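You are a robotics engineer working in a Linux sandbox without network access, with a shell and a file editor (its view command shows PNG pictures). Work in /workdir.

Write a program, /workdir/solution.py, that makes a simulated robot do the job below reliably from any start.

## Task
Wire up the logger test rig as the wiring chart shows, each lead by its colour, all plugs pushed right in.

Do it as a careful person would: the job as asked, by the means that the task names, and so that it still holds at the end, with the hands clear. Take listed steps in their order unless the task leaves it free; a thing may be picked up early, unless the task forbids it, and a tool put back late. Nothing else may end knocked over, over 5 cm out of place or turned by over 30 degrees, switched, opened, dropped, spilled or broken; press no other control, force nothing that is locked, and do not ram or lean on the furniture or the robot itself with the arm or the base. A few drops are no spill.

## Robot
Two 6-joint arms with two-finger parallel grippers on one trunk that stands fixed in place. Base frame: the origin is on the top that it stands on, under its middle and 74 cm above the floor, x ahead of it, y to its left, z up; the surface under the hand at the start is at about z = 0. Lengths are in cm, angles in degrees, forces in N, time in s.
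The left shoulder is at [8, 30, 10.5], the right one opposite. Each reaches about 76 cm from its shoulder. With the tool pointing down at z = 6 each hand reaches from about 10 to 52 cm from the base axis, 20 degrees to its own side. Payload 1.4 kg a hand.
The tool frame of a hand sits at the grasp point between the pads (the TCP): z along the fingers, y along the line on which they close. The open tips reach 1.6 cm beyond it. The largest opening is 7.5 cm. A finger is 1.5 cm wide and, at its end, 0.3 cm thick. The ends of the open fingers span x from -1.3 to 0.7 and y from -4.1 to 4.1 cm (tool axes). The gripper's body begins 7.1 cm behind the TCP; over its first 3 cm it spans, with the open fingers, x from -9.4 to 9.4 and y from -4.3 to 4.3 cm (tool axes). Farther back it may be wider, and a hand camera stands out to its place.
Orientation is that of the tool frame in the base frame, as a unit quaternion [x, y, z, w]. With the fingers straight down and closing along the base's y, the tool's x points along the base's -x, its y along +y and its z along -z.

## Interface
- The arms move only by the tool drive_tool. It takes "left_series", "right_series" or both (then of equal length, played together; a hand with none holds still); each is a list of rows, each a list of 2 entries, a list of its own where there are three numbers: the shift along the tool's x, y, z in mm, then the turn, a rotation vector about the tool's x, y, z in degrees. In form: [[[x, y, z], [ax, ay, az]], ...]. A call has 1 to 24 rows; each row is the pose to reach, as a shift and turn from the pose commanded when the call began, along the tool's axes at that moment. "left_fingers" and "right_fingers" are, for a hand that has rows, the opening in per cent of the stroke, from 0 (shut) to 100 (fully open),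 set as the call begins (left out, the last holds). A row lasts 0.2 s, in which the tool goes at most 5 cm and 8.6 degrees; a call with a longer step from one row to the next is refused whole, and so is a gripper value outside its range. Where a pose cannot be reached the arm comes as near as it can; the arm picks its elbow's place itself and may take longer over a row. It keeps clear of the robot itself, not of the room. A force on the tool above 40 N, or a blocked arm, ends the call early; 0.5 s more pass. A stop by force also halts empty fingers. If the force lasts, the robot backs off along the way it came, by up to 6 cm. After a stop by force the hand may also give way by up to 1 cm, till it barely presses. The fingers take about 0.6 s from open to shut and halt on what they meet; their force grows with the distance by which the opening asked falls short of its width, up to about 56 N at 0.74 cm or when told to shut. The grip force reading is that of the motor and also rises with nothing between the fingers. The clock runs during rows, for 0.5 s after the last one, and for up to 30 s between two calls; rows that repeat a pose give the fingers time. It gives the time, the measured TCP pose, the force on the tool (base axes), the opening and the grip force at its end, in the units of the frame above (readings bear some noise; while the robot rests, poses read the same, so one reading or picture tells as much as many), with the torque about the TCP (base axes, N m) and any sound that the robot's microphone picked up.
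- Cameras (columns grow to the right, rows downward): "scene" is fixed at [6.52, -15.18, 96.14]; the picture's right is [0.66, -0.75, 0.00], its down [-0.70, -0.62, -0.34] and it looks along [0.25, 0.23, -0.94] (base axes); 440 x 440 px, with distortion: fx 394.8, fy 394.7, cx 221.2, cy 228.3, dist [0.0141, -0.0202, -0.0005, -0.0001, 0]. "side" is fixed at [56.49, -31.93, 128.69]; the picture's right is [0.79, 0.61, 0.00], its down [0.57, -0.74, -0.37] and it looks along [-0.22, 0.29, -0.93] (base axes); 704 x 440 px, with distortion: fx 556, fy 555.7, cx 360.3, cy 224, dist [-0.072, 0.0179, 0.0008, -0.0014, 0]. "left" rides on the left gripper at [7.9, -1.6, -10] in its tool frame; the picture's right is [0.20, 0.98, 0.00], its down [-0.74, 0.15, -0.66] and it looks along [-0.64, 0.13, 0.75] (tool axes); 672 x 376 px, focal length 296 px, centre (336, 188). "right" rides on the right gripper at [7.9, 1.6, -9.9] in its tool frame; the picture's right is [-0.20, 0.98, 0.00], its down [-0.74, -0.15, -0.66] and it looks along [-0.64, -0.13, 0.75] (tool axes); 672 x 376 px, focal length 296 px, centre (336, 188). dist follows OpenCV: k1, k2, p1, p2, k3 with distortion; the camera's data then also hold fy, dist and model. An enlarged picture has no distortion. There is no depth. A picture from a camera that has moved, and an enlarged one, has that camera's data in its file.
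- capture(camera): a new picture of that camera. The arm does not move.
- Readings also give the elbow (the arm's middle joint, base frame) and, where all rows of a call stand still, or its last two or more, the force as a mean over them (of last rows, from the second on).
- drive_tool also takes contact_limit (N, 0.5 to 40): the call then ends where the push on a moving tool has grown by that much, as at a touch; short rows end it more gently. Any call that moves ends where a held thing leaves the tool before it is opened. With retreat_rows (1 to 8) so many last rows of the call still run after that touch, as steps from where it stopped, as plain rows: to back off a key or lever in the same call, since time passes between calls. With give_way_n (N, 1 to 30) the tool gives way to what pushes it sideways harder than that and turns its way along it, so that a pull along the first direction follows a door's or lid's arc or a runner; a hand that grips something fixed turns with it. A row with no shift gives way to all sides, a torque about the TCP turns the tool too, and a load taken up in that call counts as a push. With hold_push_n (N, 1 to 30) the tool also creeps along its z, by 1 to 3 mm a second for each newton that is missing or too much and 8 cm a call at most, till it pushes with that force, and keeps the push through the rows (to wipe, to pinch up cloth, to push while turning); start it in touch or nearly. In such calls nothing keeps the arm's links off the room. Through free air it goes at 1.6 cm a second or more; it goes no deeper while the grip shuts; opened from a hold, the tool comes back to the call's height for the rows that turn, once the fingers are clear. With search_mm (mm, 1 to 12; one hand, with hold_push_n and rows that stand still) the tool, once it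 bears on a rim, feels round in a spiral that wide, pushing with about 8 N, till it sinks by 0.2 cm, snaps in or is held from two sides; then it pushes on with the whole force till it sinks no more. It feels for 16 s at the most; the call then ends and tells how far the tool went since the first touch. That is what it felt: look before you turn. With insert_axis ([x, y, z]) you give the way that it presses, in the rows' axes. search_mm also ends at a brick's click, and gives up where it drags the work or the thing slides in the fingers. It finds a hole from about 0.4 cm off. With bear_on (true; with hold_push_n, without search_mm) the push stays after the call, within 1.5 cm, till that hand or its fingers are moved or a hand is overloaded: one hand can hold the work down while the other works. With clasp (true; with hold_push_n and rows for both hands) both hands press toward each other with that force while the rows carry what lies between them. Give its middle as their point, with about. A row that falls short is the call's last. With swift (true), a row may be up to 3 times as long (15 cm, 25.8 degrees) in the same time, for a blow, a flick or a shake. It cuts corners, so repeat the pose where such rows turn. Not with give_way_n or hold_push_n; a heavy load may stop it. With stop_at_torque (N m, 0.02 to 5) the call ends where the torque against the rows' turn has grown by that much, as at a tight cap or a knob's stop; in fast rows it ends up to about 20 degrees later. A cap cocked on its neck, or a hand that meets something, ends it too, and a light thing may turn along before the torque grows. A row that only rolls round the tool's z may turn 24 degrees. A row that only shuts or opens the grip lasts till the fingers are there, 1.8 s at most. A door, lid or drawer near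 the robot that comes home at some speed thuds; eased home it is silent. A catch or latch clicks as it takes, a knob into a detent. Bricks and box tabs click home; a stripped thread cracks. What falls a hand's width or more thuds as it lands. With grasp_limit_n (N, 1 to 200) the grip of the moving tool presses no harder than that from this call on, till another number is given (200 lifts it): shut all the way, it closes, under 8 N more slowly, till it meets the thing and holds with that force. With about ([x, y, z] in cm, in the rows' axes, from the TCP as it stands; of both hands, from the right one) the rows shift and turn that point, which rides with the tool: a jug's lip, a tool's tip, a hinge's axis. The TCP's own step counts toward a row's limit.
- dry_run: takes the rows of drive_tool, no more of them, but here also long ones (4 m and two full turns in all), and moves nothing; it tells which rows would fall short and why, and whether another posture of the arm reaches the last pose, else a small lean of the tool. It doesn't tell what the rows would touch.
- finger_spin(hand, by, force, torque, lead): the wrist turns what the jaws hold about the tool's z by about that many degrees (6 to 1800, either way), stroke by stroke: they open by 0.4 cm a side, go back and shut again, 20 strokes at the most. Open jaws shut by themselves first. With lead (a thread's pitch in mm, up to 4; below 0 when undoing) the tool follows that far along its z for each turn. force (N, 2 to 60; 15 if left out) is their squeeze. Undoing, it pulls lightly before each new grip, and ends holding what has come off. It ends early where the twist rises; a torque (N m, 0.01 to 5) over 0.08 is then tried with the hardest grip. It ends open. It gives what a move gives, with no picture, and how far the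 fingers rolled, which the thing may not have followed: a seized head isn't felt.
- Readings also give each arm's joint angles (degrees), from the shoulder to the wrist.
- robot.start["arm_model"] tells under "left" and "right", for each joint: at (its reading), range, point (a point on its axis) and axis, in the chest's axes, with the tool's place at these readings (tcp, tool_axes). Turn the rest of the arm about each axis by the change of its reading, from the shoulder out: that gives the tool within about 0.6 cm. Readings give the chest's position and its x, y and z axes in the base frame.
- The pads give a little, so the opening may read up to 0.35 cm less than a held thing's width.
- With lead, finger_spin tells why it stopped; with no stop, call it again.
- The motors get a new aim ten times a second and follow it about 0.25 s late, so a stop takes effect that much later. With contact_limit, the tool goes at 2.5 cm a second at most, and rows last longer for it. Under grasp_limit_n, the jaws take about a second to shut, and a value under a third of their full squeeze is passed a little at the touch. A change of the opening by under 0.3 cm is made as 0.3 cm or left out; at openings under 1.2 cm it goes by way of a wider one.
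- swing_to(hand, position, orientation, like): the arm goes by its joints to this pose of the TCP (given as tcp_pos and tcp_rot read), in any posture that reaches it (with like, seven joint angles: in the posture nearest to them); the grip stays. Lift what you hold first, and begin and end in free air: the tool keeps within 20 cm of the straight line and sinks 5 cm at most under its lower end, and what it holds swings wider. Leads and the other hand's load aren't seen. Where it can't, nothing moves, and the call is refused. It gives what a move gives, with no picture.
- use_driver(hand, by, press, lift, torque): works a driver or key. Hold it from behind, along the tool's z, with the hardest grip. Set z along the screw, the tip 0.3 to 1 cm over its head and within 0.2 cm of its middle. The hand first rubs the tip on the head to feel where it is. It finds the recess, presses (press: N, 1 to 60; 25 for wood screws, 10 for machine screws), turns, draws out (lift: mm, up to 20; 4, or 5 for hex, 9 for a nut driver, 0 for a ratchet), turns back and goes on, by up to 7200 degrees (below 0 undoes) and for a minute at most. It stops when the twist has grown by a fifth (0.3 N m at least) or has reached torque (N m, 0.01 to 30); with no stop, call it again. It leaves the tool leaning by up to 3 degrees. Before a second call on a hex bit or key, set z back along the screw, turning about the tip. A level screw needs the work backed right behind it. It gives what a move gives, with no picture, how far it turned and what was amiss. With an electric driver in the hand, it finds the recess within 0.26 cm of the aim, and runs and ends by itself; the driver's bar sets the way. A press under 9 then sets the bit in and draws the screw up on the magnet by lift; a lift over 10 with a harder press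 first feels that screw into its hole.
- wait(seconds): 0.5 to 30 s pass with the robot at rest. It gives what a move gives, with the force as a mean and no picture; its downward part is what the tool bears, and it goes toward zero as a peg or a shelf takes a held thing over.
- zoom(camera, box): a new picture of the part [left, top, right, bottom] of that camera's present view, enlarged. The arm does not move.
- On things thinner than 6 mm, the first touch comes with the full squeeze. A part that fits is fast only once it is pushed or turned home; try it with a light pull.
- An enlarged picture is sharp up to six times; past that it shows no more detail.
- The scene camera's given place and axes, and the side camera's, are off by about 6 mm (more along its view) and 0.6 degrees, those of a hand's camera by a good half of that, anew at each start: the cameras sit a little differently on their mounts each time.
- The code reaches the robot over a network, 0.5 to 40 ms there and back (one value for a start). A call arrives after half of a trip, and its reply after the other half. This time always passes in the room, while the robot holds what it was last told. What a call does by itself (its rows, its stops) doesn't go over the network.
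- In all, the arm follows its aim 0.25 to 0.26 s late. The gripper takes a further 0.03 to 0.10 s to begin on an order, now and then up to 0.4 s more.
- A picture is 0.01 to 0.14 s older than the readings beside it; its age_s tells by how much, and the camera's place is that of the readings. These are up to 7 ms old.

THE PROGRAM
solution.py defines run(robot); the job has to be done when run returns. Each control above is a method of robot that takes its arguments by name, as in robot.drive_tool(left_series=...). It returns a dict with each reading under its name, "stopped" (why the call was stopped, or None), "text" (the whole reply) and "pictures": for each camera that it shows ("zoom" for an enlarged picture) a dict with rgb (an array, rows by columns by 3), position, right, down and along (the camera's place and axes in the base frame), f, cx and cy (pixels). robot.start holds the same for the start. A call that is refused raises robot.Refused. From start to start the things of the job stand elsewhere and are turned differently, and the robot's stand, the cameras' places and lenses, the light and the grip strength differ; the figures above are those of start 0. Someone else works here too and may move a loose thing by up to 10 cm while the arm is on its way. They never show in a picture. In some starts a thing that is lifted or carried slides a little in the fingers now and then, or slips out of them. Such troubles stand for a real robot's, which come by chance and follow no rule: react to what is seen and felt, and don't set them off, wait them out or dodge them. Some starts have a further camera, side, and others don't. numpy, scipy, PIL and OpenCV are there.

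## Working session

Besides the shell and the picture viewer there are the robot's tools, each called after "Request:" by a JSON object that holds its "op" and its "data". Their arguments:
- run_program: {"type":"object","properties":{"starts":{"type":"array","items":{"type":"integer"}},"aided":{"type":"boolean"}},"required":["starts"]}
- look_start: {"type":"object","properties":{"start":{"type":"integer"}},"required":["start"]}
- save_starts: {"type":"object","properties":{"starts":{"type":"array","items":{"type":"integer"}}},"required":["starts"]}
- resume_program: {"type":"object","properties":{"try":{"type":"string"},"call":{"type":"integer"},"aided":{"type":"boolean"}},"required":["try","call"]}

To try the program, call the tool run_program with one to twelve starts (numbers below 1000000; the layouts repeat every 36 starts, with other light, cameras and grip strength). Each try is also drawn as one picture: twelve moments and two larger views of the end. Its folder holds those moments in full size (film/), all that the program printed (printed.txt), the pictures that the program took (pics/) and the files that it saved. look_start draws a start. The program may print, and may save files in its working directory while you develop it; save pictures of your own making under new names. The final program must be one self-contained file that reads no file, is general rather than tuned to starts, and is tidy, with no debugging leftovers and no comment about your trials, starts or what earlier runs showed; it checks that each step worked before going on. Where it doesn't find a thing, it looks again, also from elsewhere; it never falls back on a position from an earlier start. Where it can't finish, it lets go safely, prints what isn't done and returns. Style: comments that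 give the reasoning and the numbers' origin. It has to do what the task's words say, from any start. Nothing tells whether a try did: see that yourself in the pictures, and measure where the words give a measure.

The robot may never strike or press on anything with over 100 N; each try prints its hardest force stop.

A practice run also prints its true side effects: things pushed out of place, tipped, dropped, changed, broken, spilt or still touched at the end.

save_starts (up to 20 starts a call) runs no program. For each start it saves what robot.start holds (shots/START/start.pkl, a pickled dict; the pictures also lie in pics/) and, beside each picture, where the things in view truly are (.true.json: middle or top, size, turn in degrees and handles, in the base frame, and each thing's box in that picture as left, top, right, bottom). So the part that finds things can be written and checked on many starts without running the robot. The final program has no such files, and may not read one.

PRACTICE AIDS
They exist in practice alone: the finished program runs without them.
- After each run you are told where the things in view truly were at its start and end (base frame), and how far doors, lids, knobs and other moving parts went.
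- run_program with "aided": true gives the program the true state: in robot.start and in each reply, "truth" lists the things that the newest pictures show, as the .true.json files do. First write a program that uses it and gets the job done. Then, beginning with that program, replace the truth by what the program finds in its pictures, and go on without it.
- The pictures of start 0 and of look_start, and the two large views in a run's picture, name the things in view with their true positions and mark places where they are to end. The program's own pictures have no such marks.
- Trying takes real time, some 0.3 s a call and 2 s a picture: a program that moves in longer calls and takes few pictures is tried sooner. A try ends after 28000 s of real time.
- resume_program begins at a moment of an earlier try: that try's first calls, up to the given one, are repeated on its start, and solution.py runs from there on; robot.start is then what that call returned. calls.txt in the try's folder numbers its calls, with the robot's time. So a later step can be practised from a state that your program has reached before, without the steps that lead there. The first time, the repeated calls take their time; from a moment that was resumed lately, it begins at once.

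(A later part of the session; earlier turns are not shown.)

Request:
{"op": "run_program", "data": {"starts": [151,161,166,176,154,187,145,148,157,170,173,179], "aided": true}}

```text
start 151: the program ran to its end; ended at 1147 s after 1093 calls; force stops 0; side effects: none; picture: runs/043_start151/film.png
truly, at the start (base frame, cm): red patch lead middle [22.3, 29.3, 0.3]; red patch plug middle [32.6, 28.2, 0.6], turned -104.0 degrees; red patch plug middle [31.6, 24.5, 0.6], turned -107.0 degrees; black patch lead middle [30.2, 11.2, 0.3]; black patch plug middle [40.8, 11.4, 0.6], turned -99.0 degrees; black patch plug middle [40.0, 7.4, 0.6], turned -104.0 degrees; blue patch lead middle [20.2, 34.3, 0.4]; blue patch plug middle [30.5, 36.2, 0.6], turned -89.0 degrees; blue patch plug middle [30.6, 32.3, 0.6], turned -94.0 degrees; yellow patch lead middle [29.4, 15.2, 0.3]; yellow patch plug middle [38.7, 19.6, 0.6], turned -77.0 degrees; yellow patch plug middle [40.1, 15.8, 0.6], turned -81.0 degrees; green patch lead middle [21.7, -8.6, 0.3]; green patch plug middle [32.1, -7.1, 0.6], turned -93.0 degrees; green patch plug middle [31.9, -11.1, 0.6], turned -93.0 degrees; orange patch lead middle [30.5, 0.4, 0.3]
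truly, at the end (base frame, cm): red patch lead middle [36.1, 31.6, 2.3]; red patch plug middle [44.7, 40.6, 4.6], turned -88.0 degrees; red patch plug middle [45.0, 22.2, 4.6], turned -89.0 degrees; black patch lead middle [38.2, 26.6, 3.4]; black patch plug middle [45.1, 18.8, 4.6], turned -89.0 degrees; black patch plug middle [44.8, 37.2, 4.6], turned -88.0 degrees; blue patch lead middle [37.0, 23.2, 2.8]; blue patch plug middle [45.2, 15.4, 4.6], turned -89.0 degrees; blue patch plug middle [44.9, 31.4, 4.6], turned -89.0 degrees; yellow patch lead middle [38.4, 22.1, 3.6]; yellow patch plug middle [44.9, 28.0, 4.6], turned 91.0 degrees; yellow patch plug middle [45.2, 12.1, 4.6], turned 90.0 degrees; green patch lead middle [36.1, -0.3, 3.0]; green patch plug middle [45.3, 8.6, 4.6], turned -89.0 degrees; green patch plug middle [45.6, -7.4, 4.6], turned -89.0 degrees; orange patch lead middle [35.6, 0.5, 2.5]
All 14 plugs are right in.

start 161: the program ran to its end; ended at 1425 s after 1428 calls; force stops 0; side effects: none; picture: runs/043_start161/film.png
truly, at the start (base frame, cm): red patch lead middle [19.0, 18.0, 0.3]; red patch plug middle [28.7, 22.8, 0.6], turned -71.0 degrees; red patch plug middle [29.0, 19.3, 0.6], turned -73.0 degrees; black patch lead middle [20.9, 1.3, 0.3]; black patch plug middle [29.9, 6.8, 0.6], turned -65.0 degrees; black patch plug middle [30.6, 4.1, 0.6], turned -63.0 degrees; blue patch lead middle [34.8, 34.9, 0.3]; blue patch plug middle [45.1, 36.9, 0.6], turned -90.0 degrees; blue patch plug middle [45.1, 32.9, 0.6], turned -90.0 degrees; yellow patch lead middle [23.9, 13.4, 0.4]; yellow patch plug middle [34.1, 15.4, 0.6], turned -90.0 degrees; yellow patch plug middle [34.1, 11.4, 0.6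], turned -90.0 degrees; green patch lead middle [23.9, -28.6, 0.3]; green patch plug middle [32.4, -22.4, 0.6], turned -65.0 degrees; green patch plug middle [34.1, -26.1, 0.6], turned -65.0 degrees; orange patch lead middle [23.8, -3.4, 0.3]
truly, at the end (base frame, cm): red patch lead middle [29.7, 17.3, 2.8]; red patch plug middle [38.4, 26.8, 4.6], turned -88.0 degrees; red patch plug middle [39.0, 8.4, 4.6], turned -88.0 degrees; black patch lead middle [36.0, 8.8, 4.4]; black patch plug middle [38.5, 23.3, 4.6], turned -86.0 degrees; black patch plug middle [39.0, 4.9, 4.6], turned -85.0 degrees; blue patch lead middle [30.9, 9.5, 2.8]; blue patch plug middle [39.1, 1.6, 4.6], turned -88.0 degrees; blue patch plug middle [38.7, 17.6, 4.6], turned -88.0 degrees; yellow patch lead middle [29.7, 6.3, 2.4]; yellow patch plug middle [38.8, 14.2, 4.6], turned -88.0 degrees; yellow patch plug middle [39.2, -1.7, 4.6], turned -91.0 degrees; green patch lead middle [30.5, -13.0, 4.7]; green patch plug middle [39.3, -5.2, 4.6], turned -88.0 degrees; green patch plug middle [39.8, -21.2, 4.6], turned -88.0 degrees; orange patch lead middle [34.6, -17.8, 4.3]
Not done: the black plug in LOGGER GND.

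start 166: the program ran to its end; ended at 845 s after 832 calls; force stops 0; side effects: none; picture: runs/043_start166/film.png
truly, at the start (base frame, cm): red patch lead middle [28.7, 22.7, 0.3]; red patch plug middle [39.3, 23.6, 0.6], turned -103.0 degrees; red patch plug middle [38.4, 19.7, 0.6], turned -103.0 degrees; black patch lead middle [26.1, 5.5, 0.3]; black patch plug middle [36.4, 7.8, 0.6], turned -88.0 degrees; black patch plug middle [36.5, 3.8, 0.6], turned -88.0 degrees; blue patch lead middle [22.5, 27.5, 0.3]; blue patch plug middle [32.9, 29.4, 0.6], turned -91.0 degrees; blue patch plug middle [32.8, 25.4, 0.6], turned -91.0 degrees; yellow patch lead middle [28.4, 13.6, 0.3]; yellow patch plug middle [38.6, 16.2, 0.6], turned -87.0 degrees; yellow patch plug middle [38.8, 12.2, 0.6], turned -87.0 degrees; green patch lead middle [25.9, -22.4, 0.3]; green patch plug middle [35.3, -17.7, 0.6], turned -74.0 degrees; green patch plug middle [36.3, -21.5, 0.6], turned -74.0 degrees; orange patch lead middle [25.3, -5.0, 0.3]
truly, at the end (base frame, cm): red patch lead middle [34.2, 24.2, 2.5]; red patch plug middle [42.7, 33.6, 4.6], turned -88.0 degrees; red patch plug middle [43.3, 15.2, 4.6], turned -88.0 degrees; black patch lead middle [36.4, 20.5, 3.0]; black patch plug middle [43.5, 11.8, 4.6], turned -88.0 degrees; black patch plug middle [42.8, 30.2, 4.6], turned -87.0 degrees; blue patch lead middle [34.0, 16.2, 2.4]; blue patch plug middle [43.0, 24.4, 4.6], turned -88.0 degrees; blue patch plug middle [43.6, 8.4, 4.6], turned -88.0 degrees; yellow patch lead middle [34.2, 12.6, 2.5]; yellow patch plug middle [43.1, 21.0, 4.6], turned -88.0 degrees; yellow patch plug middle [43.7, 5.1, 4.6], turned -88.0 degrees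; green patch lead middle [35.8, -6.7, 3.6]; green patch plug middle [44.5, -14.3, 4.6], turned -88.0 degrees; green patch plug middle [43.9, 1.6, 4.6], turned -88.0 degrees; orange patch lead middle [34.3, -6.2, 2.4]
All 14 plugs are right in.

start 176: the program ran to its end; ended at 1045 s after 1052 calls; force stops 0; side effects: none; picture: runs/043_start176/film.png
truly, at the start (base frame, cm): red patch lead middle [19.0, 34.8, 0.3]; red patch plug middle [29.4, 34.8, 0.6], turned -101.0 degrees; red patch plug middle [28.7, 30.9, 0.6], turned -101.0 degrees; black patch lead middle [21.1, 11.9, 0.3]; black patch plug middle [30.3, 17.0, 0.6], turned -72.0 degrees; black patch plug middle [31.5, 13.2, 0.6], turned -74.0 degrees; blue patch lead middle [32.0, 45.6, 0.3]; blue patch plug middle [41.8, 49.5, 0.6], turned -79.0 degrees; blue patch plug middle [42.5, 45.5, 0.6], turned -79.0 degrees; yellow patch lead middle [21.1, 23.7, 0.3]; yellow patch plug middle [31.3, 26.0, 0.6], turned -88.0 degrees; yellow patch plug middle [31.5, 22.0, 0.6], turned -88.0 degrees; green patch lead middle [23.8, -18.1, 0.3]; green patch plug middle [32.6, -12.4, 0.6], turned -68.0 degrees; green patch plug middle [34.1, -16.1, 0.6], turned -68.0 degrees; orange patch lead middle [22.7, 7.1, 0.3]
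truly, at the end (base frame, cm): red patch lead middle [28.7, 28.2, 2.6]; red patch plug middle [37.6, 37.5, 4.6], turned -90.0 degrees; red patch plug middle [37.6, 19.2, 4.6], turned -90.0 degrees; black patch lead middle [28.8, 23.8, 2.9]; black patch plug middle [37.6, 34.1, 4.6], turned -90.0 degrees; black patch plug middle [37.6, 15.7, 4.6], turned -36.0 degrees; blue patch lead middle [29.2, 20.4, 3.8]; blue patch plug middle [37.6, 12.4, 4.6], turned -90.0 degrees; blue patch plug middle [37.6, 28.3, 4.6], turned -90.0 degrees; yellow patch lead middle [28.4, 16.9, 2.6]; yellow patch plug middle [37.6, 24.9, 4.6], turned -90.0 degrees; yellow patch plug middle [37.6, 9.0, 4.6], turned -90.0 degrees; green patch lead middle [28.3, -3.4, 2.9]; green patch plug middle [37.6, 5.5, 4.6], turned -90.0 degrees; green patch plug middle [37.7, -10.5, 4.6], turned -90.0 degrees; orange patch lead middle [29.2, 0.1, 3.2]
All 14 plugs are right in.

start 154: the program ran to its end; ended at 903 s after 887 calls; force stops 0; side effects: none; picture: runs/043_start154/film.png
truly, at the start (base frame, cm): red patch lead middle [27.0, 22.2, 0.3]; red patch plug middle [37.4, 23.2, 0.6], turned -95.0 degrees; red patch plug middle [37.0, 19.2, 0.6], turned -95.0 degrees; black patch lead middle [25.1, 3.7, 0.3]; black patch plug middle [34.8, 7.8, 0.6], turned -78.0 degrees; black patch plug middle [35.6, 3.9, 0.6], turned -78.0 degrees; blue patch lead middle [28.4, 34.9, 0.3]; blue patch plug middle [38.6, 37.3, 0.6], turned -88.0 degrees; blue patch plug middle [38.8, 33.3, 0.6], turned -88.0 degrees; yellow patch lead middle [28.9, 13.4, 0.3]; yellow patch plug middle [39.1, 15.4, 0.6], turned -90.0 degrees; yellow patch plug middle [39.1, 11.4, 0.6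], turned -90.0 degrees; green patch lead middle [27.1, -17.7, 0.3]; green patch plug middle [37.6, -19.2, 0.6], turned -109.0 degrees; green patch plug middle [36.2, -23.0, 0.6], turned -109.0 degrees; orange patch lead middle [24.8, -1.2, 0.6]
truly, at the end (base frame, cm): red patch lead middle [34.6, 18.2, 2.7]; red patch plug middle [43.9, 27.2, 4.6], turned -92.0 degrees; red patch plug middle [43.3, 8.8, 4.6], turned -92.0 degrees; black patch lead middle [34.9, 13.0, 2.7]; black patch plug middle [43.8, 23.7, 4.6], turned -91.0 degrees; black patch plug middle [43.2, 5.4, 4.6], turned -92.0 degrees; blue patch lead middle [35.2, 10.3, 3.3]; blue patch plug middle [43.1, 2.0, 4.6], turned -92.0 degrees; blue patch plug middle [43.6, 18.0, 4.6], turned -92.0 degrees; yellow patch lead middle [34.5, 8.2, 2.5]; yellow patch plug middle [43.5, 14.6, 4.6], turned -92.0 degrees; yellow patch plug middle [43.0, -1.4, 4.6], turned -92.0 degrees; green patch lead middle [33.6, -14.1, 2.8]; green patch plug middle [42.9, -4.8, 4.6], turned -91.0 degrees; green patch plug middle [42.4, -20.8, 4.6], turned -92.0 degrees; orange patch lead middle [33.3, -12.1, 3.2]
All 14 plugs are right in.

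start 187: the program ran to its end; ended at 1264 s after 1216 calls; force stops 1, the hardest at 40 N; side effects: none; picture: runs/043_start187/film.png
truly, at the start (base frame, cm): red patch lead middle [22.3, 29.3, 0.3]; red patch plug middle [32.6, 28.2, 0.6], turned -104.0 degrees; red patch plug middle [31.6, 24.5, 0.6], turned -107.0 degrees; black patch lead middle [30.2, 11.2, 0.3]; black patch plug middle [40.8, 11.4, 0.6], turned -99.0 degrees; black patch plug middle [40.0, 7.4, 0.6], turned -104.0 degrees; blue patch lead middle [20.2, 34.3, 0.4]; blue patch plug middle [30.5, 36.2, 0.6], turned -89.0 degrees; blue patch plug middle [30.6, 32.3, 0.6], turned -94.0 degrees; yellow patch lead middle [29.4, 15.2, 0.3]; yellow patch plug middle [38.7, 19.6, 0.6], turned -77.0 degrees; yellow patch plug middle [40.1, 15.8, 0.6], turned -81.0 degrees; green patch lead middle [21.7, -8.6, 0.3]; green patch plug middle [32.1, -7.1, 0.6], turned -93.0 degrees; green patch plug middle [31.9, -11.1, 0.6], turned -93.0 degrees; orange patch lead middle [30.5, 0.4, 0.3]
truly, at the end (base frame, cm): red patch lead middle [36.4, 32.3, 2.2]; red patch plug middle [44.7, 40.7, 4.6], turned -89.0 degrees; red patch plug middle [44.9, 22.3, 4.6], turned -89.0 degrees; black patch lead middle [38.1, 27.9, 3.2]; black patch plug middle [45.0, 18.9, 4.6], turned -90.0 degrees; black patch plug middle [44.8, 37.3, 4.6], turned -89.0 degrees; blue patch lead middle [36.5, 23.8, 3.5]; blue patch plug middle [45.0, 15.5, 4.6], turned -90.0 degrees; blue patch plug middle [44.8, 31.5, 4.6], turned -89.0 degrees; yellow patch lead middle [35.4, 20.0, 3.6]; yellow patch plug middle [44.9, 28.1, 4.6], turned -89.0 degrees; yellow patch plug middle [45.1, 12.1,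 4.6], turned -89.0 degrees; green patch lead middle [35.9, -0.3, 2.9]; green patch plug middle [45.1, 8.7, 4.6], turned -89.0 degrees; green patch plug middle [45.3, -7.3, 4.6], turned -89.0 degrees; orange patch lead middle [35.3, 0.6, 2.4]
All 14 plugs are right in.

start 145: the program ran to its end; ended at 879 s after 848 calls; force stops 0; side effects: none; picture: runs/043_start145/film.png
truly, at the start (base frame, cm): red patch lead middle [19.5, 20.0, 0.3]; red patch plug middle [29.9, 19.1, 0.6], turned -106.0 degrees; red patch plug middle [28.8, 15.3, 0.6], turned -106.0 degrees; black patch lead middle [22.6, 1.3, 0.4]; black patch plug middle [33.1, 2.1, 0.6], turned -92.0 degrees; black patch plug middle [32.7, -1.8, 0.6], turned -98.0 degrees; blue patch lead middle [23.7, 30.2, 0.3]; blue patch plug middle [34.2, 29.3, 0.6], turned -106.0 degrees; blue patch plug middle [33.1, 25.5, 0.6], turned -106.0 degrees; yellow patch lead middle [19.3, 6.0, 0.4]; yellow patch plug middle [28.8, 10.5, 0.6], turned -74.0 degrees; yellow patch plug middle [29.7, 6.6, 0.6], turned -79.0 degrees; green patch lead middle [22.3, -33.7, 0.3]; green patch plug middle [30.1, -27.0, 0.6], turned -54.0 degrees; green patch plug middle [32.4, -30.2, 0.6], turned -54.0 degrees; orange patch lead middle [19.9, -9.8, 0.3]
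truly, at the end (base frame, cm): red patch lead middle [31.1, 17.2, 2.7]; red patch plug middle [40.1, 26.4, 4.6], turned -90.0 degrees; red patch plug middle [40.1, 8.0, 4.6], turned -90.0 degrees; black patch lead middle [32.0, 11.8, 4.8]; black patch plug middle [40.0, 4.6, 4.6], turned -90.0 degrees; black patch plug middle [40.1, 23.0, 4.6], turned -89.0 degrees; blue patch lead middle [32.3, 9.4, 2.7]; blue patch plug middle [40.1, 1.2, 4.6], turned -90.0 degrees; blue patch plug middle [40.1, 17.2, 4.6], turned -90.0 degrees; yellow patch lead middle [31.8, 7.4, 4.0]; yellow patch plug middle [40.1, 13.8, 4.6], turned -90.0 degrees; yellow patch plug middle [40.0, -2.2, 4.6], turned -91.0 degrees; green patch lead middle [32.0, -13.7, 3.4]; green patch plug middle [40.0, -21.6, 4.6], turned -90.0 degrees; green patch plug middle [40.1, -5.6, 4.6], turned -90.0 degrees; orange patch lead middle [30.2, -13.5, 2.4]
All 14 plugs are right in.

start 148: the program ran to its end; ended at 1460 s after 1435 calls; force stops 0; side effects: none; picture: runs/043_start148/film.png
truly, at the start (base frame, cm): red patch lead middle [14.6, 13.5, 0.3]; red patch plug middle [24.7, 16.5, 0.6], turned -85.0 degrees; red patch plug middle [25.0, 12.5, 0.6], turned -85.0 degrees; black patch lead middle [26.6, 0.8, 0.3]; black patch plug middle [37.0, 2.3, 0.6], turned -93.0 degrees; black patch plug middle [36.8, -1.7, 0.6], turned -93.0 degrees; blue patch lead middle [19.6, 28.0, 0.3]; blue patch plug middle [30.1, 28.1, 0.6], turned -100.0 degrees; blue patch plug middle [29.4, 24.2, 0.6], turned -100.0 degrees; yellow patch lead middle [26.6, 10.9, 0.3]; yellow patch plug middle [36.6, 14.7, 0.6], turned -99.0 degrees; yellow patch plug middle [36.0, 10.7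, 0.6], turned -99.0 degrees; green patch lead middle [18.5, -26.4, 0.3]; green patch plug middle [28.5, -23.2, 0.6], turned -83.0 degrees; green patch plug middle [29.0, -27.2, 0.6], turned -83.0 degrees; orange patch lead middle [23.8, -6.1, 0.3]
truly, at the end (base frame, cm): red patch lead middle [32.3, 19.8, 3.3]; red patch plug middle [40.4, 30.1, 4.6], turned -90.0 degrees; red patch plug middle [40.5, 11.7, 4.6], turned -90.0 degrees; black patch lead middle [35.6, 18.6, 4.5]; black patch plug middle [40.5, 8.3, 4.6], turned -90.0 degrees; black patch plug middle [40.5, 26.7, 4.6], turned 90.0 degrees; blue patch lead middle [31.0, 13.4, 4.1]; blue patch plug middle [40.5, 20.9, 4.6], turned -90.0 degrees; blue patch plug middle [40.6, 4.9, 4.6], turned -90.0 degrees; yellow patch lead middle [31.5, 9.7, 4.3]; yellow patch plug middle [40.5, 17.5, 4.6], turned -90.0 degrees; yellow patch plug middle [40.6, 1.5, 4.6], turned -90.0 degrees; green patch lead middle [32.6, -9.9, 3.4]; green patch plug middle [40.6, -17.9, 4.6], turned -90.0 degrees; green patch plug middle [40.6, -1.9, 4.6], turned -90.0 degrees; orange patch lead middle [30.7, -9.9, 2.4]
All 14 plugs are right in.

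start 157: the program ran to its end; ended at 920 s after 904 calls; force stops 0; side effects: none; picture: runs/043_start157/film.png
truly, at the start (base frame, cm): red patch lead middle [24.4, 30.9, 0.3]; red patch plug middle [34.8, 29.2, 0.6], turned -110.0 degrees; red patch plug middle [33.4, 25.4, 0.6], turned -110.0 degrees; black patch lead middle [27.1, 7.0, 0.3]; black patch plug middle [36.4, 11.9, 0.6], turned -74.0 degrees; black patch plug middle [37.5, 8.0, 0.6], turned -74.0 degrees; blue patch lead middle [33.5, 43.4, 0.3]; blue patch plug middle [44.1, 43.0, 0.6], turned -103.0 degrees; blue patch plug middle [43.1, 39.1, 0.6], turned -103.0 degrees; yellow patch lead middle [25.9, 16.8, 0.3]; yellow patch plug middle [35.8, 20.3, 0.6], turned -81.0 degrees; yellow patch plug middle [36.4, 16.4, 0.6], turned -81.0 degrees; green patch lead middle [24.3, -18.3, 0.3]; green patch plug middle [34.5, -15.7, 0.6], turned -87.0 degrees; green patch plug middle [34.7, -19.7, 0.6], turned -87.0 degrees; orange patch lead middle [23.6, -0.4, 0.3]
truly, at the end (base frame, cm): red patch lead middle [34.3, 23.3, 2.4]; red patch plug middle [42.7, 33.0, 4.6], turned -87.0 degrees; red patch plug middle [43.6, 14.6, 4.6], turned -87.0 degrees; black patch lead middle [35.9, 20.1, 3.3]; black patch plug middle [43.8, 11.2, 4.6], turned -87.0 degrees; black patch plug middle [42.9, 29.5, 4.6], turned -87.0 degrees; blue patch lead middle [35.4, 15.5, 3.3]; blue patch plug middle [44.0, 7.8, 4.6], turned -87.0 degrees; blue patch plug middle [43.2, 23.8, 4.6], turned -87.0 degrees; yellow patch lead middle [34.5, 11.9, 2.3]; yellow patch plug middle [43.3, 20.4, 4.6], turned -87.0 degrees; yellow patch plug middle [44.1, 4.4, 4.6], turned -87.0 degrees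; green patch lead middle [35.4, -8.1, 2.8]; green patch plug middle [44.3, 1.0, 4.6], turned -87.0 degrees; green patch plug middle [45.1, -15.0, 4.6], turned -87.0 degrees; orange patch lead middle [34.8, -7.2, 2.6]
All 14 plugs are right in.

start 170: the program ran to its end; ended at 937 s after 898 calls; force stops 0; side effects: none; picture: runs/043_start170/film.png
truly, at the start (base frame, cm): red patch lead middle [25.3, 16.6, 0.3]; red patch plug middle [35.3, 19.7, 0.6], turned -85.0 degrees; red patch plug middle [35.8, 15.7, 0.6], turned -85.0 degrees; black patch lead middle [22.6, 2.0, 0.3]; black patch plug middle [33.1, 1.2, 0.6], turned -105.0 degrees; black patch plug middle [32.0, -2.7, 0.6], turned -105.0 degrees; blue patch lead middle [37.3, 25.4, 0.3]; blue patch plug middle [44.3, 33.2, 0.6], turned -53.0 degrees; blue patch plug middle [46.7, 30.0, 0.6], turned -53.0 degrees; yellow patch lead middle [22.3, 13.1, 0.4]; yellow patch plug middle [32.7, 10.6, 0.6], turned -109.0 degrees; yellow patch plug middle [31.0, 8.0, 0.6], turned -111.0 degrees; green patch lead middle [24.3, -31.3, 0.3]; green patch plug middle [33.0, -25.4, 0.6], turned -66.0 degrees; green patch plug middle [34.6, -29.0, 0.6], turned -66.0 degrees; orange patch lead middle [23.9, -10.1, 0.3]
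truly, at the end (base frame, cm): red patch lead middle [31.1, 13.0, 2.6]; red patch plug middle [40.1, 21.7, 4.6], turned -91.0 degrees; red patch plug middle [39.8, 3.3, 4.6], turned -91.0 degrees; black patch lead middle [32.7, 9.1, 2.9]; black patch plug middle [39.8, -0.1, 4.6], turned -91.0 degrees; black patch plug middle [40.0, 18.3, 4.6], turned -90.0 degrees; blue patch lead middle [30.9, 5.4, 3.8]; blue patch plug middle [39.7, -3.5, 4.6], turned -91.0 degrees; blue patch plug middle [39.9, 12.5, 4.6], turned -91.0 degrees; yellow patch lead middle [30.6, 2.4, 2.9]; yellow patch plug middle [39.9, 9.1, 4.6], turned -91.0 degrees; yellow patch plug middle [39.6, -6.9, 4.6], turned -91.0 degrees; green patch lead middle [30.3, -19.1, 2.7]; green patch plug middle [39.6, -10.3, 4.6], turned -90.0 degrees; green patch plug middle [39.3, -26.3, 4.6], turned -91.0 degrees; orange patch lead middle [30.4, -17.9, 2.6]
All 14 plugs are right in.

start 173: the program ran to its end; ended at 973 s after 933 calls; force stops 0; side effects: none; picture: runs/043_start173/film.png
truly, at the start (base frame, cm): red patch lead middle [29.5, 16.5, 0.3]; red patch plug middle [39.9, 18.1, 0.6], turned -93.0 degrees; red patch plug middle [39.7, 14.1, 0.6], turned -93.0 degrees; black patch lead middle [28.6, 0.9, 0.3]; black patch plug middle [39.1, 1.0, 0.6], turned -101.0 degrees; black patch plug middle [38.4, -2.9, 0.6], turned -101.0 degrees; blue patch lead middle [31.7, 36.0, 0.3]; blue patch plug middle [41.8, 33.0, 0.6], turned -118.0 degrees; blue patch plug middle [39.9, 29.4, 0.6], turned -118.0 degrees; yellow patch lead middle [29.3, 10.6, 0.3]; yellow patch plug middle [39.8, 10.1, 0.6], turned -104.0 degrees; yellow patch plug middle [38.8, 6.2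, 0.6], turned -104.0 degrees; green patch lead middle [27.0, -24.0, 0.4]; green patch plug middle [37.6, -24.9, 0.6], turned -105.0 degrees; green patch plug middle [36.4, -28.6, 0.6], turned -102.0 degrees; orange patch lead middle [27.3, -10.4, 0.3]
truly, at the end (base frame, cm): red patch lead middle [35.7, 14.4, 2.4]; red patch plug middle [44.8, 23.2, 4.6], turned -91.0 degrees; red patch plug middle [44.3, 4.8, 4.6], turned -92.0 degrees; black patch lead middle [37.5, 10.7, 3.7]; black patch plug middle [44.2, 1.4, 4.6], turned -92.0 degrees; black patch plug middle [44.7, 19.7, 4.6], turned -91.0 degrees; blue patch lead middle [35.9, 6.4, 4.2]; blue patch plug middle [44.1, -2.0, 4.6], turned -92.0 degrees; blue patch plug middle [44.5, 14.0, 4.6], turned -91.0 degrees; yellow patch lead middle [37.1, 5.6, 3.3]; yellow patch plug middle [44.4, 10.6, 4.6], turned -91.0 degrees; yellow patch plug middle [44.0, -5.4, 4.6], turned -92.0 degrees; green patch lead middle [37.0, -16.2, 4.5]; green patch plug middle [43.6, -24.8, 4.6], turned 88.0 degrees; green patch plug middle [44.0, -8.8, 4.6], turned 89.0 degrees; orange patch lead middle [35.0, -17.0, 2.1]
All 14 plugs are right in.

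start 179: the program ran to its end; ended at 924 s after 870 calls; force stops 0; side effects: none; picture: runs/043_start179/film.png
truly, at the start (base frame, cm): red patch lead middle [26.8, 9.3, 0.3]; red patch plug middle [36.8, 12.6, 0.6], turned -83.0 degrees; red patch plug middle [37.3, 8.6, 0.6], turned -83.0 degrees; black patch lead middle [28.4, -3.9, 0.3]; black patch plug middle [38.7, -2.2, 0.6], turned -92.0 degrees; black patch plug middle [38.6, -6.2, 0.6], turned -92.0 degrees; blue patch lead middle [26.2, 17.6, 0.3]; blue patch plug middle [35.0, 23.3, 0.6], turned -68.0 degrees; blue patch plug middle [36.5, 19.5, 0.6], turned -68.0 degrees; yellow patch lead middle [27.5, 2.0, 0.3]; yellow patch plug middle [37.5, 5.1, 0.6], turned -84.0 degrees; yellow patch plug middle [38.0, 1.1, 0.6], turned -84.0 degrees; green patch lead middle [30.7, -37.9, 0.3]; green patch plug middle [39.5, -32.1, 0.6], turned -67.0 degrees; green patch plug middle [41.0, -35.8, 0.6], turned -67.0 degrees; orange patch lead middle [29.6, -14.8, 0.3]
truly, at the end (base frame, cm): red patch lead middle [36.1, 8.3, 2.5]; red patch plug middle [44.8, 16.7, 4.6], turned -90.0 degrees; red patch plug middle [44.7, -1.7, 4.6], turned -91.0 degrees; black patch lead middle [36.5, 3.0, 2.9]; black patch plug middle [44.7, 13.2, 4.6], turned -90.0 degrees; black patch plug middle [44.7, -5.1, 4.6], turned -90.0 degrees; blue patch lead middle [36.6, -0.5, 3.2]; blue patch plug middle [44.7, -8.5, 4.6], turned -90.0 degrees; blue patch plug middle [44.7, 7.5, 4.6], turned -90.0 degrees; yellow patch lead middle [35.8, -2.2, 2.8]; yellow patch plug middle [44.7, 4.1, 4.6], turned -90.0 degrees; yellow patch plug middle [44.6, -11.9, 4.6], turned -91.0 degrees; green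 patch lead middle [35.3, -24.3, 2.8]; green patch plug middle [44.6, -15.3, 4.6], turned -90.0 degrees; green patch plug middle [44.6, -31.3, 4.6], turned -90.0 degrees; orange patch lead middle [35.5, -23.3, 2.8]
All 14 plugs are right in.
```

```bash
cd /workdir/dev; for d in ../runs/043_start*; do echo "== $(basename $d)"; grep -E " (TROUBLE|untangle|knotted|MISS|aside)| round (1[0-3]|[0-9])$" $d/notes.txt | sed -e 's/  */ /g' | cut -c1-100 | head -14; done; grep -E "LOGGER GND" ../runs/043_start161/notes.txt | sed -e 's/  */ /g' | cut -c1-100 | head -70
```

```text
== 043_start145
== 043_start148
232 TROUBLE black stopped in row 3 (left hand): the held thing left the tool; the commanded pose is 
258 TROUBLE black the fingers did not close on the plug alone
275 untangle LOGGER GND -16 1
540 TROUBLE blue a lead has caught
565 aside [-16.92 17.82 0.6 ] 0.00 1.70
622 TROUBLE blue a lead has caught
641 untangle SENSOR SDA -16 1
748 aside [-18.53 15.51 0.6 ] 57.08 2.04
787 aside [-16.13 13.45 0.6 ] 0.00 1.06
1295 round 13
1366 round 13
== 043_start151
377 aside [-5.87 2.76 0.6 ] 0.00 1.22
407 aside [-11.73 -7.48 0.6 ] 0.00 1.67
440 TROUBLE black a lead has caught
468 aside [-10.41 -4.14 0.6 ] 0.00 0.92
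1021 round 13
== 043_start154
646 aside [-9.07 23.58 0.6 ] -25.93 0.65
== 043_start157
56 TROUBLE white stopped in row 3 (right hand): the held thing left the tool; the commanded pose is 
== 043_start161
431 TROUBLE orange the plug was not where it had been seen
461 TROUBLE orange the plug was not where it had been seen
475 untangle LOGGER RX -16 1
570 TROUBLE orange the fingers did not close on the plug alone
593 aside [-15.96 -5.85 0.6 ] -33.30 1.17
768 aside [-8.6 13.55 0.6 ] 0.00 0.35
1064 TROUBLE red a lead has caught on the pin
1203 round 11
1334 round 12
1427 round 13
== 043_start166
== 043_start170
263 aside [ -6.15 -17.09 0.6 ] -40.91 0.74
== 043_start173
54 aside [-4.79 -1.17 0.6 ] -4.61 1.72
820 aside [ -3.95 -27.2 0.6 ] 0.00 0.81
== 043_start176
648 TROUBLE black the plug was not where it had been seen
684 MISS 1.33 0.00 [-28.25 19.33 15. ]
685 TROUBLE black a pose was out of reach
699 untangle SUPPLY GND -13 1
== 043_start179
653 TROUBLE red the fingers did not close on the plug alone
== 043_start187
568 TROUBLE yellow something holds the hand off
599 TROUBLE yellow the fingers did not close on the plug alone
614 untangle SENSOR SCL -19 1
706 TROUBLE yellow the plug was not where it had been seen
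724 TROUBLE yellow the plug was not where it had been seen
745 TROUBLE yellow the plug was not where it had been seen
818 untangle SENSOR SCL -19 1
984 TROUBLE green the fingers did not close on the plug alone
161 plan LOGGER GND left plugging [ 35. 1.8 0. -16. 2.05] -4 cost 1.90 3.12
193 tap LOGGER GND [0.42 0.03 0.08] 0
203 inspect LOGGER GND 1.28 0.81 0.97
1154 inspect LOGGER GND 1.23 0.77 0.97
1157 inspect LOGGER GND 1.24 0.71 0.97
1160 inspect LOGGER GND 1.18 0.74 0.97
1207 inspect LOGGER GND 1.23 0.77 0.97
1210 inspect LOGGER GND 1.27 0.71 0.97
1213 inspect LOGGER GND 1.25 0.66 0.97
1288 inspect LOGGER GND 1.21 0.77 0.98
1291 inspect LOGGER GND 1.25 0.71 0.97
1294 inspect LOGGER GND 0.66 0.39 0.98
1338 inspect LOGGER GND 1.26 0.78 0.98
1341 inspect LOGGER GND 1.21 0.70 0.98
1344 inspect LOGGER GND 0.26 0.37 0.94
1390 inspect LOGGER GND 1.19 0.76 0.97
1393 inspect LOGGER GND 1.25 0.68 0.98
1396 inspect LOGGER GND 0.24 0.37 0.94
```

```bash
cd /workdir/dev; awk '$1>=1130' ../runs/043_start161/notes.txt | sed -e 's/  */ /g; s/\[ /[/g; s/ \]/]/g' | grep -v "inspect .* 1\.3[0-9] " | cut -c1-100; echo; awk '$1>=1225' ../runs/043_start148/notes.txt | sed -e 's/  */ /g; s/\[ /[/g; s/ \]/]/g' | grep -v "inspect .* 1\.3[0-9] " | cut -c1-100; echo;  awk '$1>=950' ../runs/043_start151/notes.txt | sed -e 's/  */ /g; s/\[ /[/g; s/ \]/]/g' | grep -v "inspect .* 1\.3[0-9] " | cut -c1-100
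```

```text
1133 inspect SUPPLY PWR 1.24 0.77 1.00
1136 inspect SUPPLY PWR 1.28 0.79 1.00
1142 inspect SUPPLY GND 1.29 0.77 0.96
1154 inspect LOGGER GND 1.23 0.77 0.97
1157 inspect LOGGER GND 1.24 0.71 0.97
1160 inspect LOGGER GND 1.18 0.74 0.97
1167 inspect LOGGER SCL 1.23 0.81 0.94
1170 inspect LOGGER SCL 0.97 0.79 1.00
1173 inspect LOGGER SCL 1.15 0.41 0.99
1176 inspect LOGGER TX 0.96 0.79 1.00
1179 inspect LOGGER TX 0.93 0.81 1.00
1182 inspect LOGGER TX 1.26 0.80 1.00
1185 inspect LOGGER RX 1.29 0.78 1.00
1188 inspect LOGGER PPS 1.22 0.77 0.98
1191 inspect LOGGER PPS 1.26 0.89 0.98
1203 round 11
1207 inspect LOGGER GND 1.23 0.77 0.97
1210 inspect LOGGER GND 1.27 0.71 0.97
1213 inspect LOGGER GND 1.25 0.66 0.97
1217 inspect LOGGER SCL 1.25 0.81 0.94
1220 inspect LOGGER SCL 1.25 0.79 1.00
1223 inspect LOGGER SCL 1.14 0.78 0.98
1228 push (9, 11, 14, 14, 10, 8) [1.47 0.12 0.22] 
1229 push (6, 3, 1, 0) [1.28 0.22 0.14] 
1234 inspect LOGGER SCL 1.18 0.75 1.00
1237 inspect LOGGER SCL 1.20 0.76 1.00
1240 inspect LOGGER SCL 1.22 0.74 1.00
1245 push (9, 11, 14, 14, 10, 8) [1.57 -0.07 0.13] 
1246 push (6, 3, 1, 0) [1.28 0.15 0.07] 
1251 inspect LOGGER SCL 1.23 0.79 1.00
1254 inspect LOGGER SCL 1.21 0.78 1.00
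1257 inspect LOGGER SCL 1.27 0.75 1.00
1264 inspect SUPPLY PWR 1.27 0.80 1.00
1270 inspect SUPPLY GND 1.26 0.79 0.96
1273 inspect SUPPLY GND 1.28 0.79 0.97
1276 inspect SUPPLY GND 1.27 0.86 0.96
1288 inspect LOGGER GND 1.21 0.77 0.98
1291 inspect LOGGER GND 1.25 0.71 0.97
1294 inspect LOGGER GND 0.66 0.39 0.98
1301 inspect LOGGER SCL 1.22 0.80 1.00
1304 inspect LOGGER SCL 1.22 0.79 1.00
1307 inspect LOGGER SCL 1.20 0.76 1.00
1310 inspect LOGGER TX 1.28 0.80 1.00
1313 inspect LOGGER RX 1.20 0.77 1.00
1316 inspect LOGGER RX 1.29 0.76 0.99
1322 inspect LOGGER PPS 1.26 0.78 0.98
1325 inspect LOGGER PPS 1.29 0.88 0.98
1334 round 12
1338 inspect LOGGER GND 1.26 0.78 0.98
1341 inspect LOGGER GND 1.21 0.70 0.98
1344 inspect LOGGER GND 0.26 0.37 0.94
1348 inspect LOGGER SCL 1.22 0.79 1.00
1351 inspect LOGGER SCL 1.21 0.77 1.00
1354 inspect LOGGER SCL 1.22 0.76 1.00
1359 push (9, 11, 14, 14, 10, 8) [1.5 -0. 0.14] 
1360 push (6, 3, 1, 0) [1.29 0.11 0.05] 
1365 inspect LOGGER SCL 1.27 0.81 1.00
1368 inspect LOGGER SCL 1.21 0.77 1.00
1371 inspect LOGGER SCL 1.24 0.77 1.00
1378 inspect SUPPLY GND 1.28 0.80 0.97
1390 inspect LOGGER GND 1.19 0.76 0.97
1393 inspect LOGGER GND 1.25 0.68 0.98
1396 inspect LOGGER GND 0.24 0.37 0.94
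1403 inspect LOGGER SCL 1.28 0.81 1.00
1406 inspect LOGGER TX 1.24 0.78 1.00
1409 inspect LOGGER TX 1.26 0.81 1.00
1412 inspect LOGGER TX 1.27 0.79 1.00
1418 inspect LOGGER PPS 1.27 0.77 0.97
1427 round 13
1428 memory 408 cpu 111.97

1225 in 0.82 [-0.04 0.12]
1226 push (9, 11, 14, 14, 10, 8) [1.42 -0.04 0.15] snap 
1227 push (11, 14, 14, 10, 8) [1.44 -0.06 0.18] 
1228 push (6, 3, 1, 0) [1.25 -0.02 0.09] 
1237 inspect SUPPLY PWR 1.26 0.83 1.00
1240 inspect SUPPLY PWR 1.27 0.81 1.00
1243 inspect SUPPLY PWR 1.23 0.81 1.00
1252 inspect SENSOR SCL 1.28 0.77 1.00
1255 inspect LOGGER PWR 1.20 0.78 1.00
1258 inspect LOGGER PWR 1.19 0.81 1.00
1261 inspect LOGGER PWR 1.19 0.77 1.00
1264 inspect LOGGER GND 1.27 0.72 0.96
1270 inspect LOGGER SCL 1.28 0.80 1.00
1277 inspect LOGGER RX 1.24 0.81 1.00
1283 inspect LOGGER RX 1.26 0.79 1.00
1295 round 13
1299 inspect LOGGER PWR 1.23 0.77 1.00
1302 inspect LOGGER PWR 1.22 0.82 1.00
1305 inspect LOGGER PWR 1.23 0.79 1.00
1311 push (9, 11, 14, 14, 10, 8) [1.49 -0.05 0.04] 
1312 push (6, 3, 1, 0) [1.34 -0.07 -0.07] 
1320 inspect SUPPLY PWR 1.19 0.82 1.00
1323 inspect SUPPLY PWR 1.24 0.81 1.00
1326 inspect SUPPLY PWR 1.23 0.80 1.00
1335 inspect SENSOR SCL 1.27 0.78 1.00
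1341 inspect LOGGER GND 1.28 0.71 0.97
1357 inspect LOGGER PPS 1.28 0.78 0.98
1360 inspect RECEIVER TX 1.28 0.80 1.00
1366 round 13
1370 inspect SUPPLY PWR 1.25 0.83 1.00
1373 inspect SUPPLY PWR 1.26 0.82 1.00
1376 inspect SUPPLY PWR 1.23 0.85 1.00
1379 inspect SUPPLY PWR 1.24 0.82 1.00
1382 inspect SUPPLY PWR 1.26 0.82 1.00
1385 inspect SUPPLY PWR 1.24 0.87 1.00
1391 inspect SENSOR SDA 1.26 0.79 1.00
1397 inspect SENSOR SCL 1.28 0.77 1.00
1406 inspect LOGGER SDA 1.28 0.78 1.00
1409 inspect LOGGER SCL 1.28 0.80 1.00
1416 inspect LOGGER RX 1.22 0.80 1.00
1419 inspect LOGGER RX 1.23 0.84 1.00
1434 round 14
1435 memory 389 cpu 132.88

951 grip 0.77 [-0. 0. 0.01 -0. -0.24 -0.01]
955 tap RECEIVER PPS [0.35 -0.12 0.07] 0
956 in 0.89 [-0.22 0.14]
957 push (9, 11, 14, 14, 10, 8) [1.14 -0.26 0.15] 
958 push (9, 13, 16, 16, 12, 8) [1.74 -0.27 0.22] snap 
959 push (11, 14, 14, 10, 8) [1.77 -0.24 0.28] 
960 push (6, 3, 1, 0) [1.55 -0.03 0.12] 
969 inspect SUPPLY PWR 1.24 0.78 1.00
972 inspect SUPPLY PWR 1.19 0.83 1.00
975 inspect SUPPLY PWR 1.26 0.77 1.00
978 inspect SUPPLY GND 1.28 0.77 0.98
981 inspect SENSOR SDA 1.24 0.76 1.00
987 inspect SENSOR SCL 1.28 0.80 1.00
999 inspect LOGGER SCL 1.26 0.79 1.00
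1005 inspect LOGGER TX 1.28 0.78 1.00
1008 inspect LOGGER RX 1.28 0.78 1.00
1018 inspect RECEIVER RX 1.44 0.82 1.00
1021 inspect RECEIVER PPS 1.46 0.77 0.99
1021 round 13
1025 inspect SUPPLY PWR 1.23 0.77 1.00
1028 inspect SUPPLY PWR 1.28 0.80 1.00
1031 inspect SUPPLY PWR 0.80 0.47 0.96
1034 inspect SUPPLY PWR 1.25 0.77 1.00
1040 inspect SUPPLY GND 1.26 0.76 0.98
1046 inspect SENSOR SDA 1.24 0.76 1.00
1052 inspect SENSOR SCL 1.28 0.79 1.00
1058 inspect LOGGER GND 1.28 0.77 0.96
1064 inspect LOGGER SCL 1.27 0.79 1.00
1070 inspect LOGGER TX 1.23 0.80 1.00
1073 inspect LOGGER TX 1.28 0.82 1.00
1076 inspect LOGGER TX 1.25 0.82 1.00
1079 inspect LOGGER RX 1.27 0.79 1.00
1089 inspect RECEIVER RX 1.40 0.84 1.00
1092 inspect RECEIVER PPS 1.46 0.77 0.99
1092 round 14
1093 memory 360 cpu 101.03
```

```bash
cd /workdir/dev; python3 L.py 043_start161 3 0.62 203,1154,1157,1160,1390,1393,1396,1389,1395
```

```text
(no output)
```

View /workdir/dev/v/a.png

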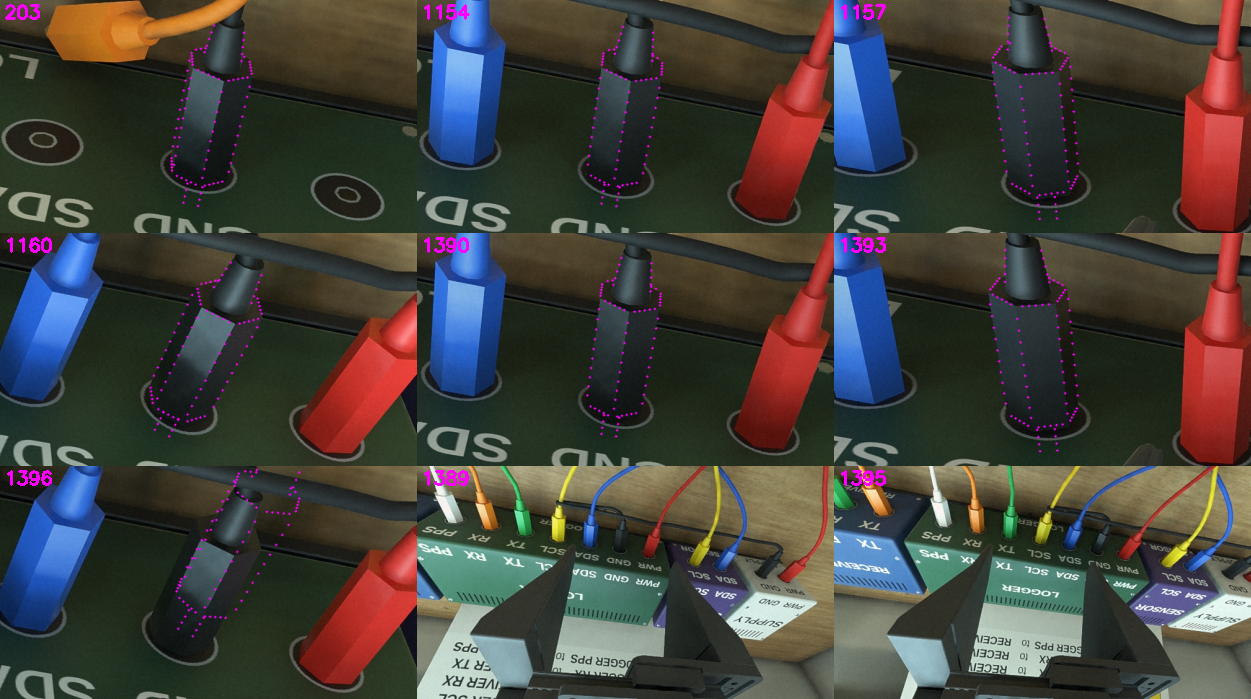

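```bash
cd /workdir/dev; python3 L.py 043_start161 3 0.62 1133,1167,1170,1176,1179,1182,1188,1191,1234; cat L.py; grep -c . ../runs/043_start148/notes.txt; grep -E "push \(9, 1[35]" ../runs/043_start148/notes.txt ../runs/043_start161/notes.txt | sed -e 's/  */ /g' | cut -c9-110
```

```text
# dev: loads a run; R.view(n) gives the View of call n
import pickle,sys,time,types,glob
exec(''.join(open(f).read() for f in('p1_base.py','p2_arm.py','p3_rig.py','p4_see.py','p5_grip.py')))
np.set_printoptions(precision=2,suppress=True,linewidth=170)
from mont import mont
class Run:
    def __init__(s,name):
        s.dir=sorted(glob.glob(f'../runs/{name}'))[-1]; s.D=pickle.load(open(s.dir+'/log.pkl','rb')); s.rb=types.SimpleNamespace(start=s.D['start']); s.notes=s.D['notes']; s.calls=sorted(k for k in s.D['views'] if k)
    def view(s,n):
        d=s.D['views'][n]; a=Arm(s.rb,d['hand'],d.get('filled',set())); a.errors,a.lash,a.joints,a.opening,a.wood=d['errors'],d['lash'],d['joints'],d['opening'],d['wood']
        p=list(s.D['log'][n-1][2]['pictures'].values())[0]; return View(dict(p,rgb=cv2.imdecode(p['rgb'],1)),a)
    def picture(s,n,dots=True):
        v=s.view(n); im=v.rgb[...,::-1].copy()
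        for m,tag,T,p in s.notes:
            if m==n and p is not None and dots:
                for u in v.project(apply(p,plug_edges(apply(inv(p),T[:3,3]))[0]),T): cv2.circle(im,(int(u[0]*16),int(u[1]*16)),22,(255,0,255),-1,cv2.LINE_AA,4)
        return im
BGR=dict(red=(0,0,255),black=(0,0,0),blue=(255,0,0),yellow=(0,255,255),green=(0,200,0),orange=(0,128,255),white=(255,255,255),wood=(110,130,140))
def paint(v):
    im=sum(v.shares[c][...,None]*np.array(b) for c,b in BGR.items()); im[v.blind]=im[v.blind]*.5+(100,0,100); return np.clip(im,0,255).astype(np.uint8)
if __name__=='__main__':
    R=Run(sys.argv[1]); a=sys.argv[4]
    if ':' in a: lo,hi=map(int,a.split(':')); N=[n for n in R.calls if lo<=n<=hi]
    elif a[0].isalpha(): N=[n for n,t,_,_ in R.notes if t==a]
    else: N=[min(R.calls,key=lambda c:abs(c-int(x))) for x in a.split(',')]
    if len(sys.argv)>5: N=N[slice(*[int(x) if x else None for x in sys.argv[5].split(':')])]
    mont([R.picture(n) for n in N],int(sys.argv[2]),'v/a.png',float(sys.argv[3]),N)
408
043_start148/notes.txt:137 push (9, 13, 16, 16, 12, 8) [1.45 0.18 0.2 ] snap 
043_start148/notes.txt:337 push (9, 13, 16, 16, 12, 8) [1.51 0.21 0.19] snap 
043_start148/notes.txt:699 push (9, 13, 16, 16, 12, 8) [1.54 0.21 0.21] snap 
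043_start148/notes.txt:855 push (9, 13, 16, 16, 12, 8) [1.37 0.09 0.18] snap 
043_start148/notes.txt:1008 push (9, 13, 16, 16, 12, 8) [ 1.34 -0.01 0.14] snap 
043_start161/notes.txt:75 push (9, 13, 16, 16, 12, 8) [ 1.39 -0.13 0.18] snap 
043_start161/notes.txt:196 push (9, 13, 16, 16, 12, 8) [1.58 0.1 0.17] snap 
043_start161/notes.txt:406 push (9, 13, 16, 16, 12, 8) [ 1.43 -0.07 0.18] snap 
043_start161/notes.txt:532 push (9, 13, 16, 16, 12, 8) [ 1.37 -0.09 0.19] snap 
043_start161/notes.txt:1061 push (9, 13, 16, 16, 12, 8) [1.1 0.13 0.17] 
043_start161/notes.txt:1062 push (9, 15, 18, 18, 14, 8) [1.28 0.12 0.16] 
```

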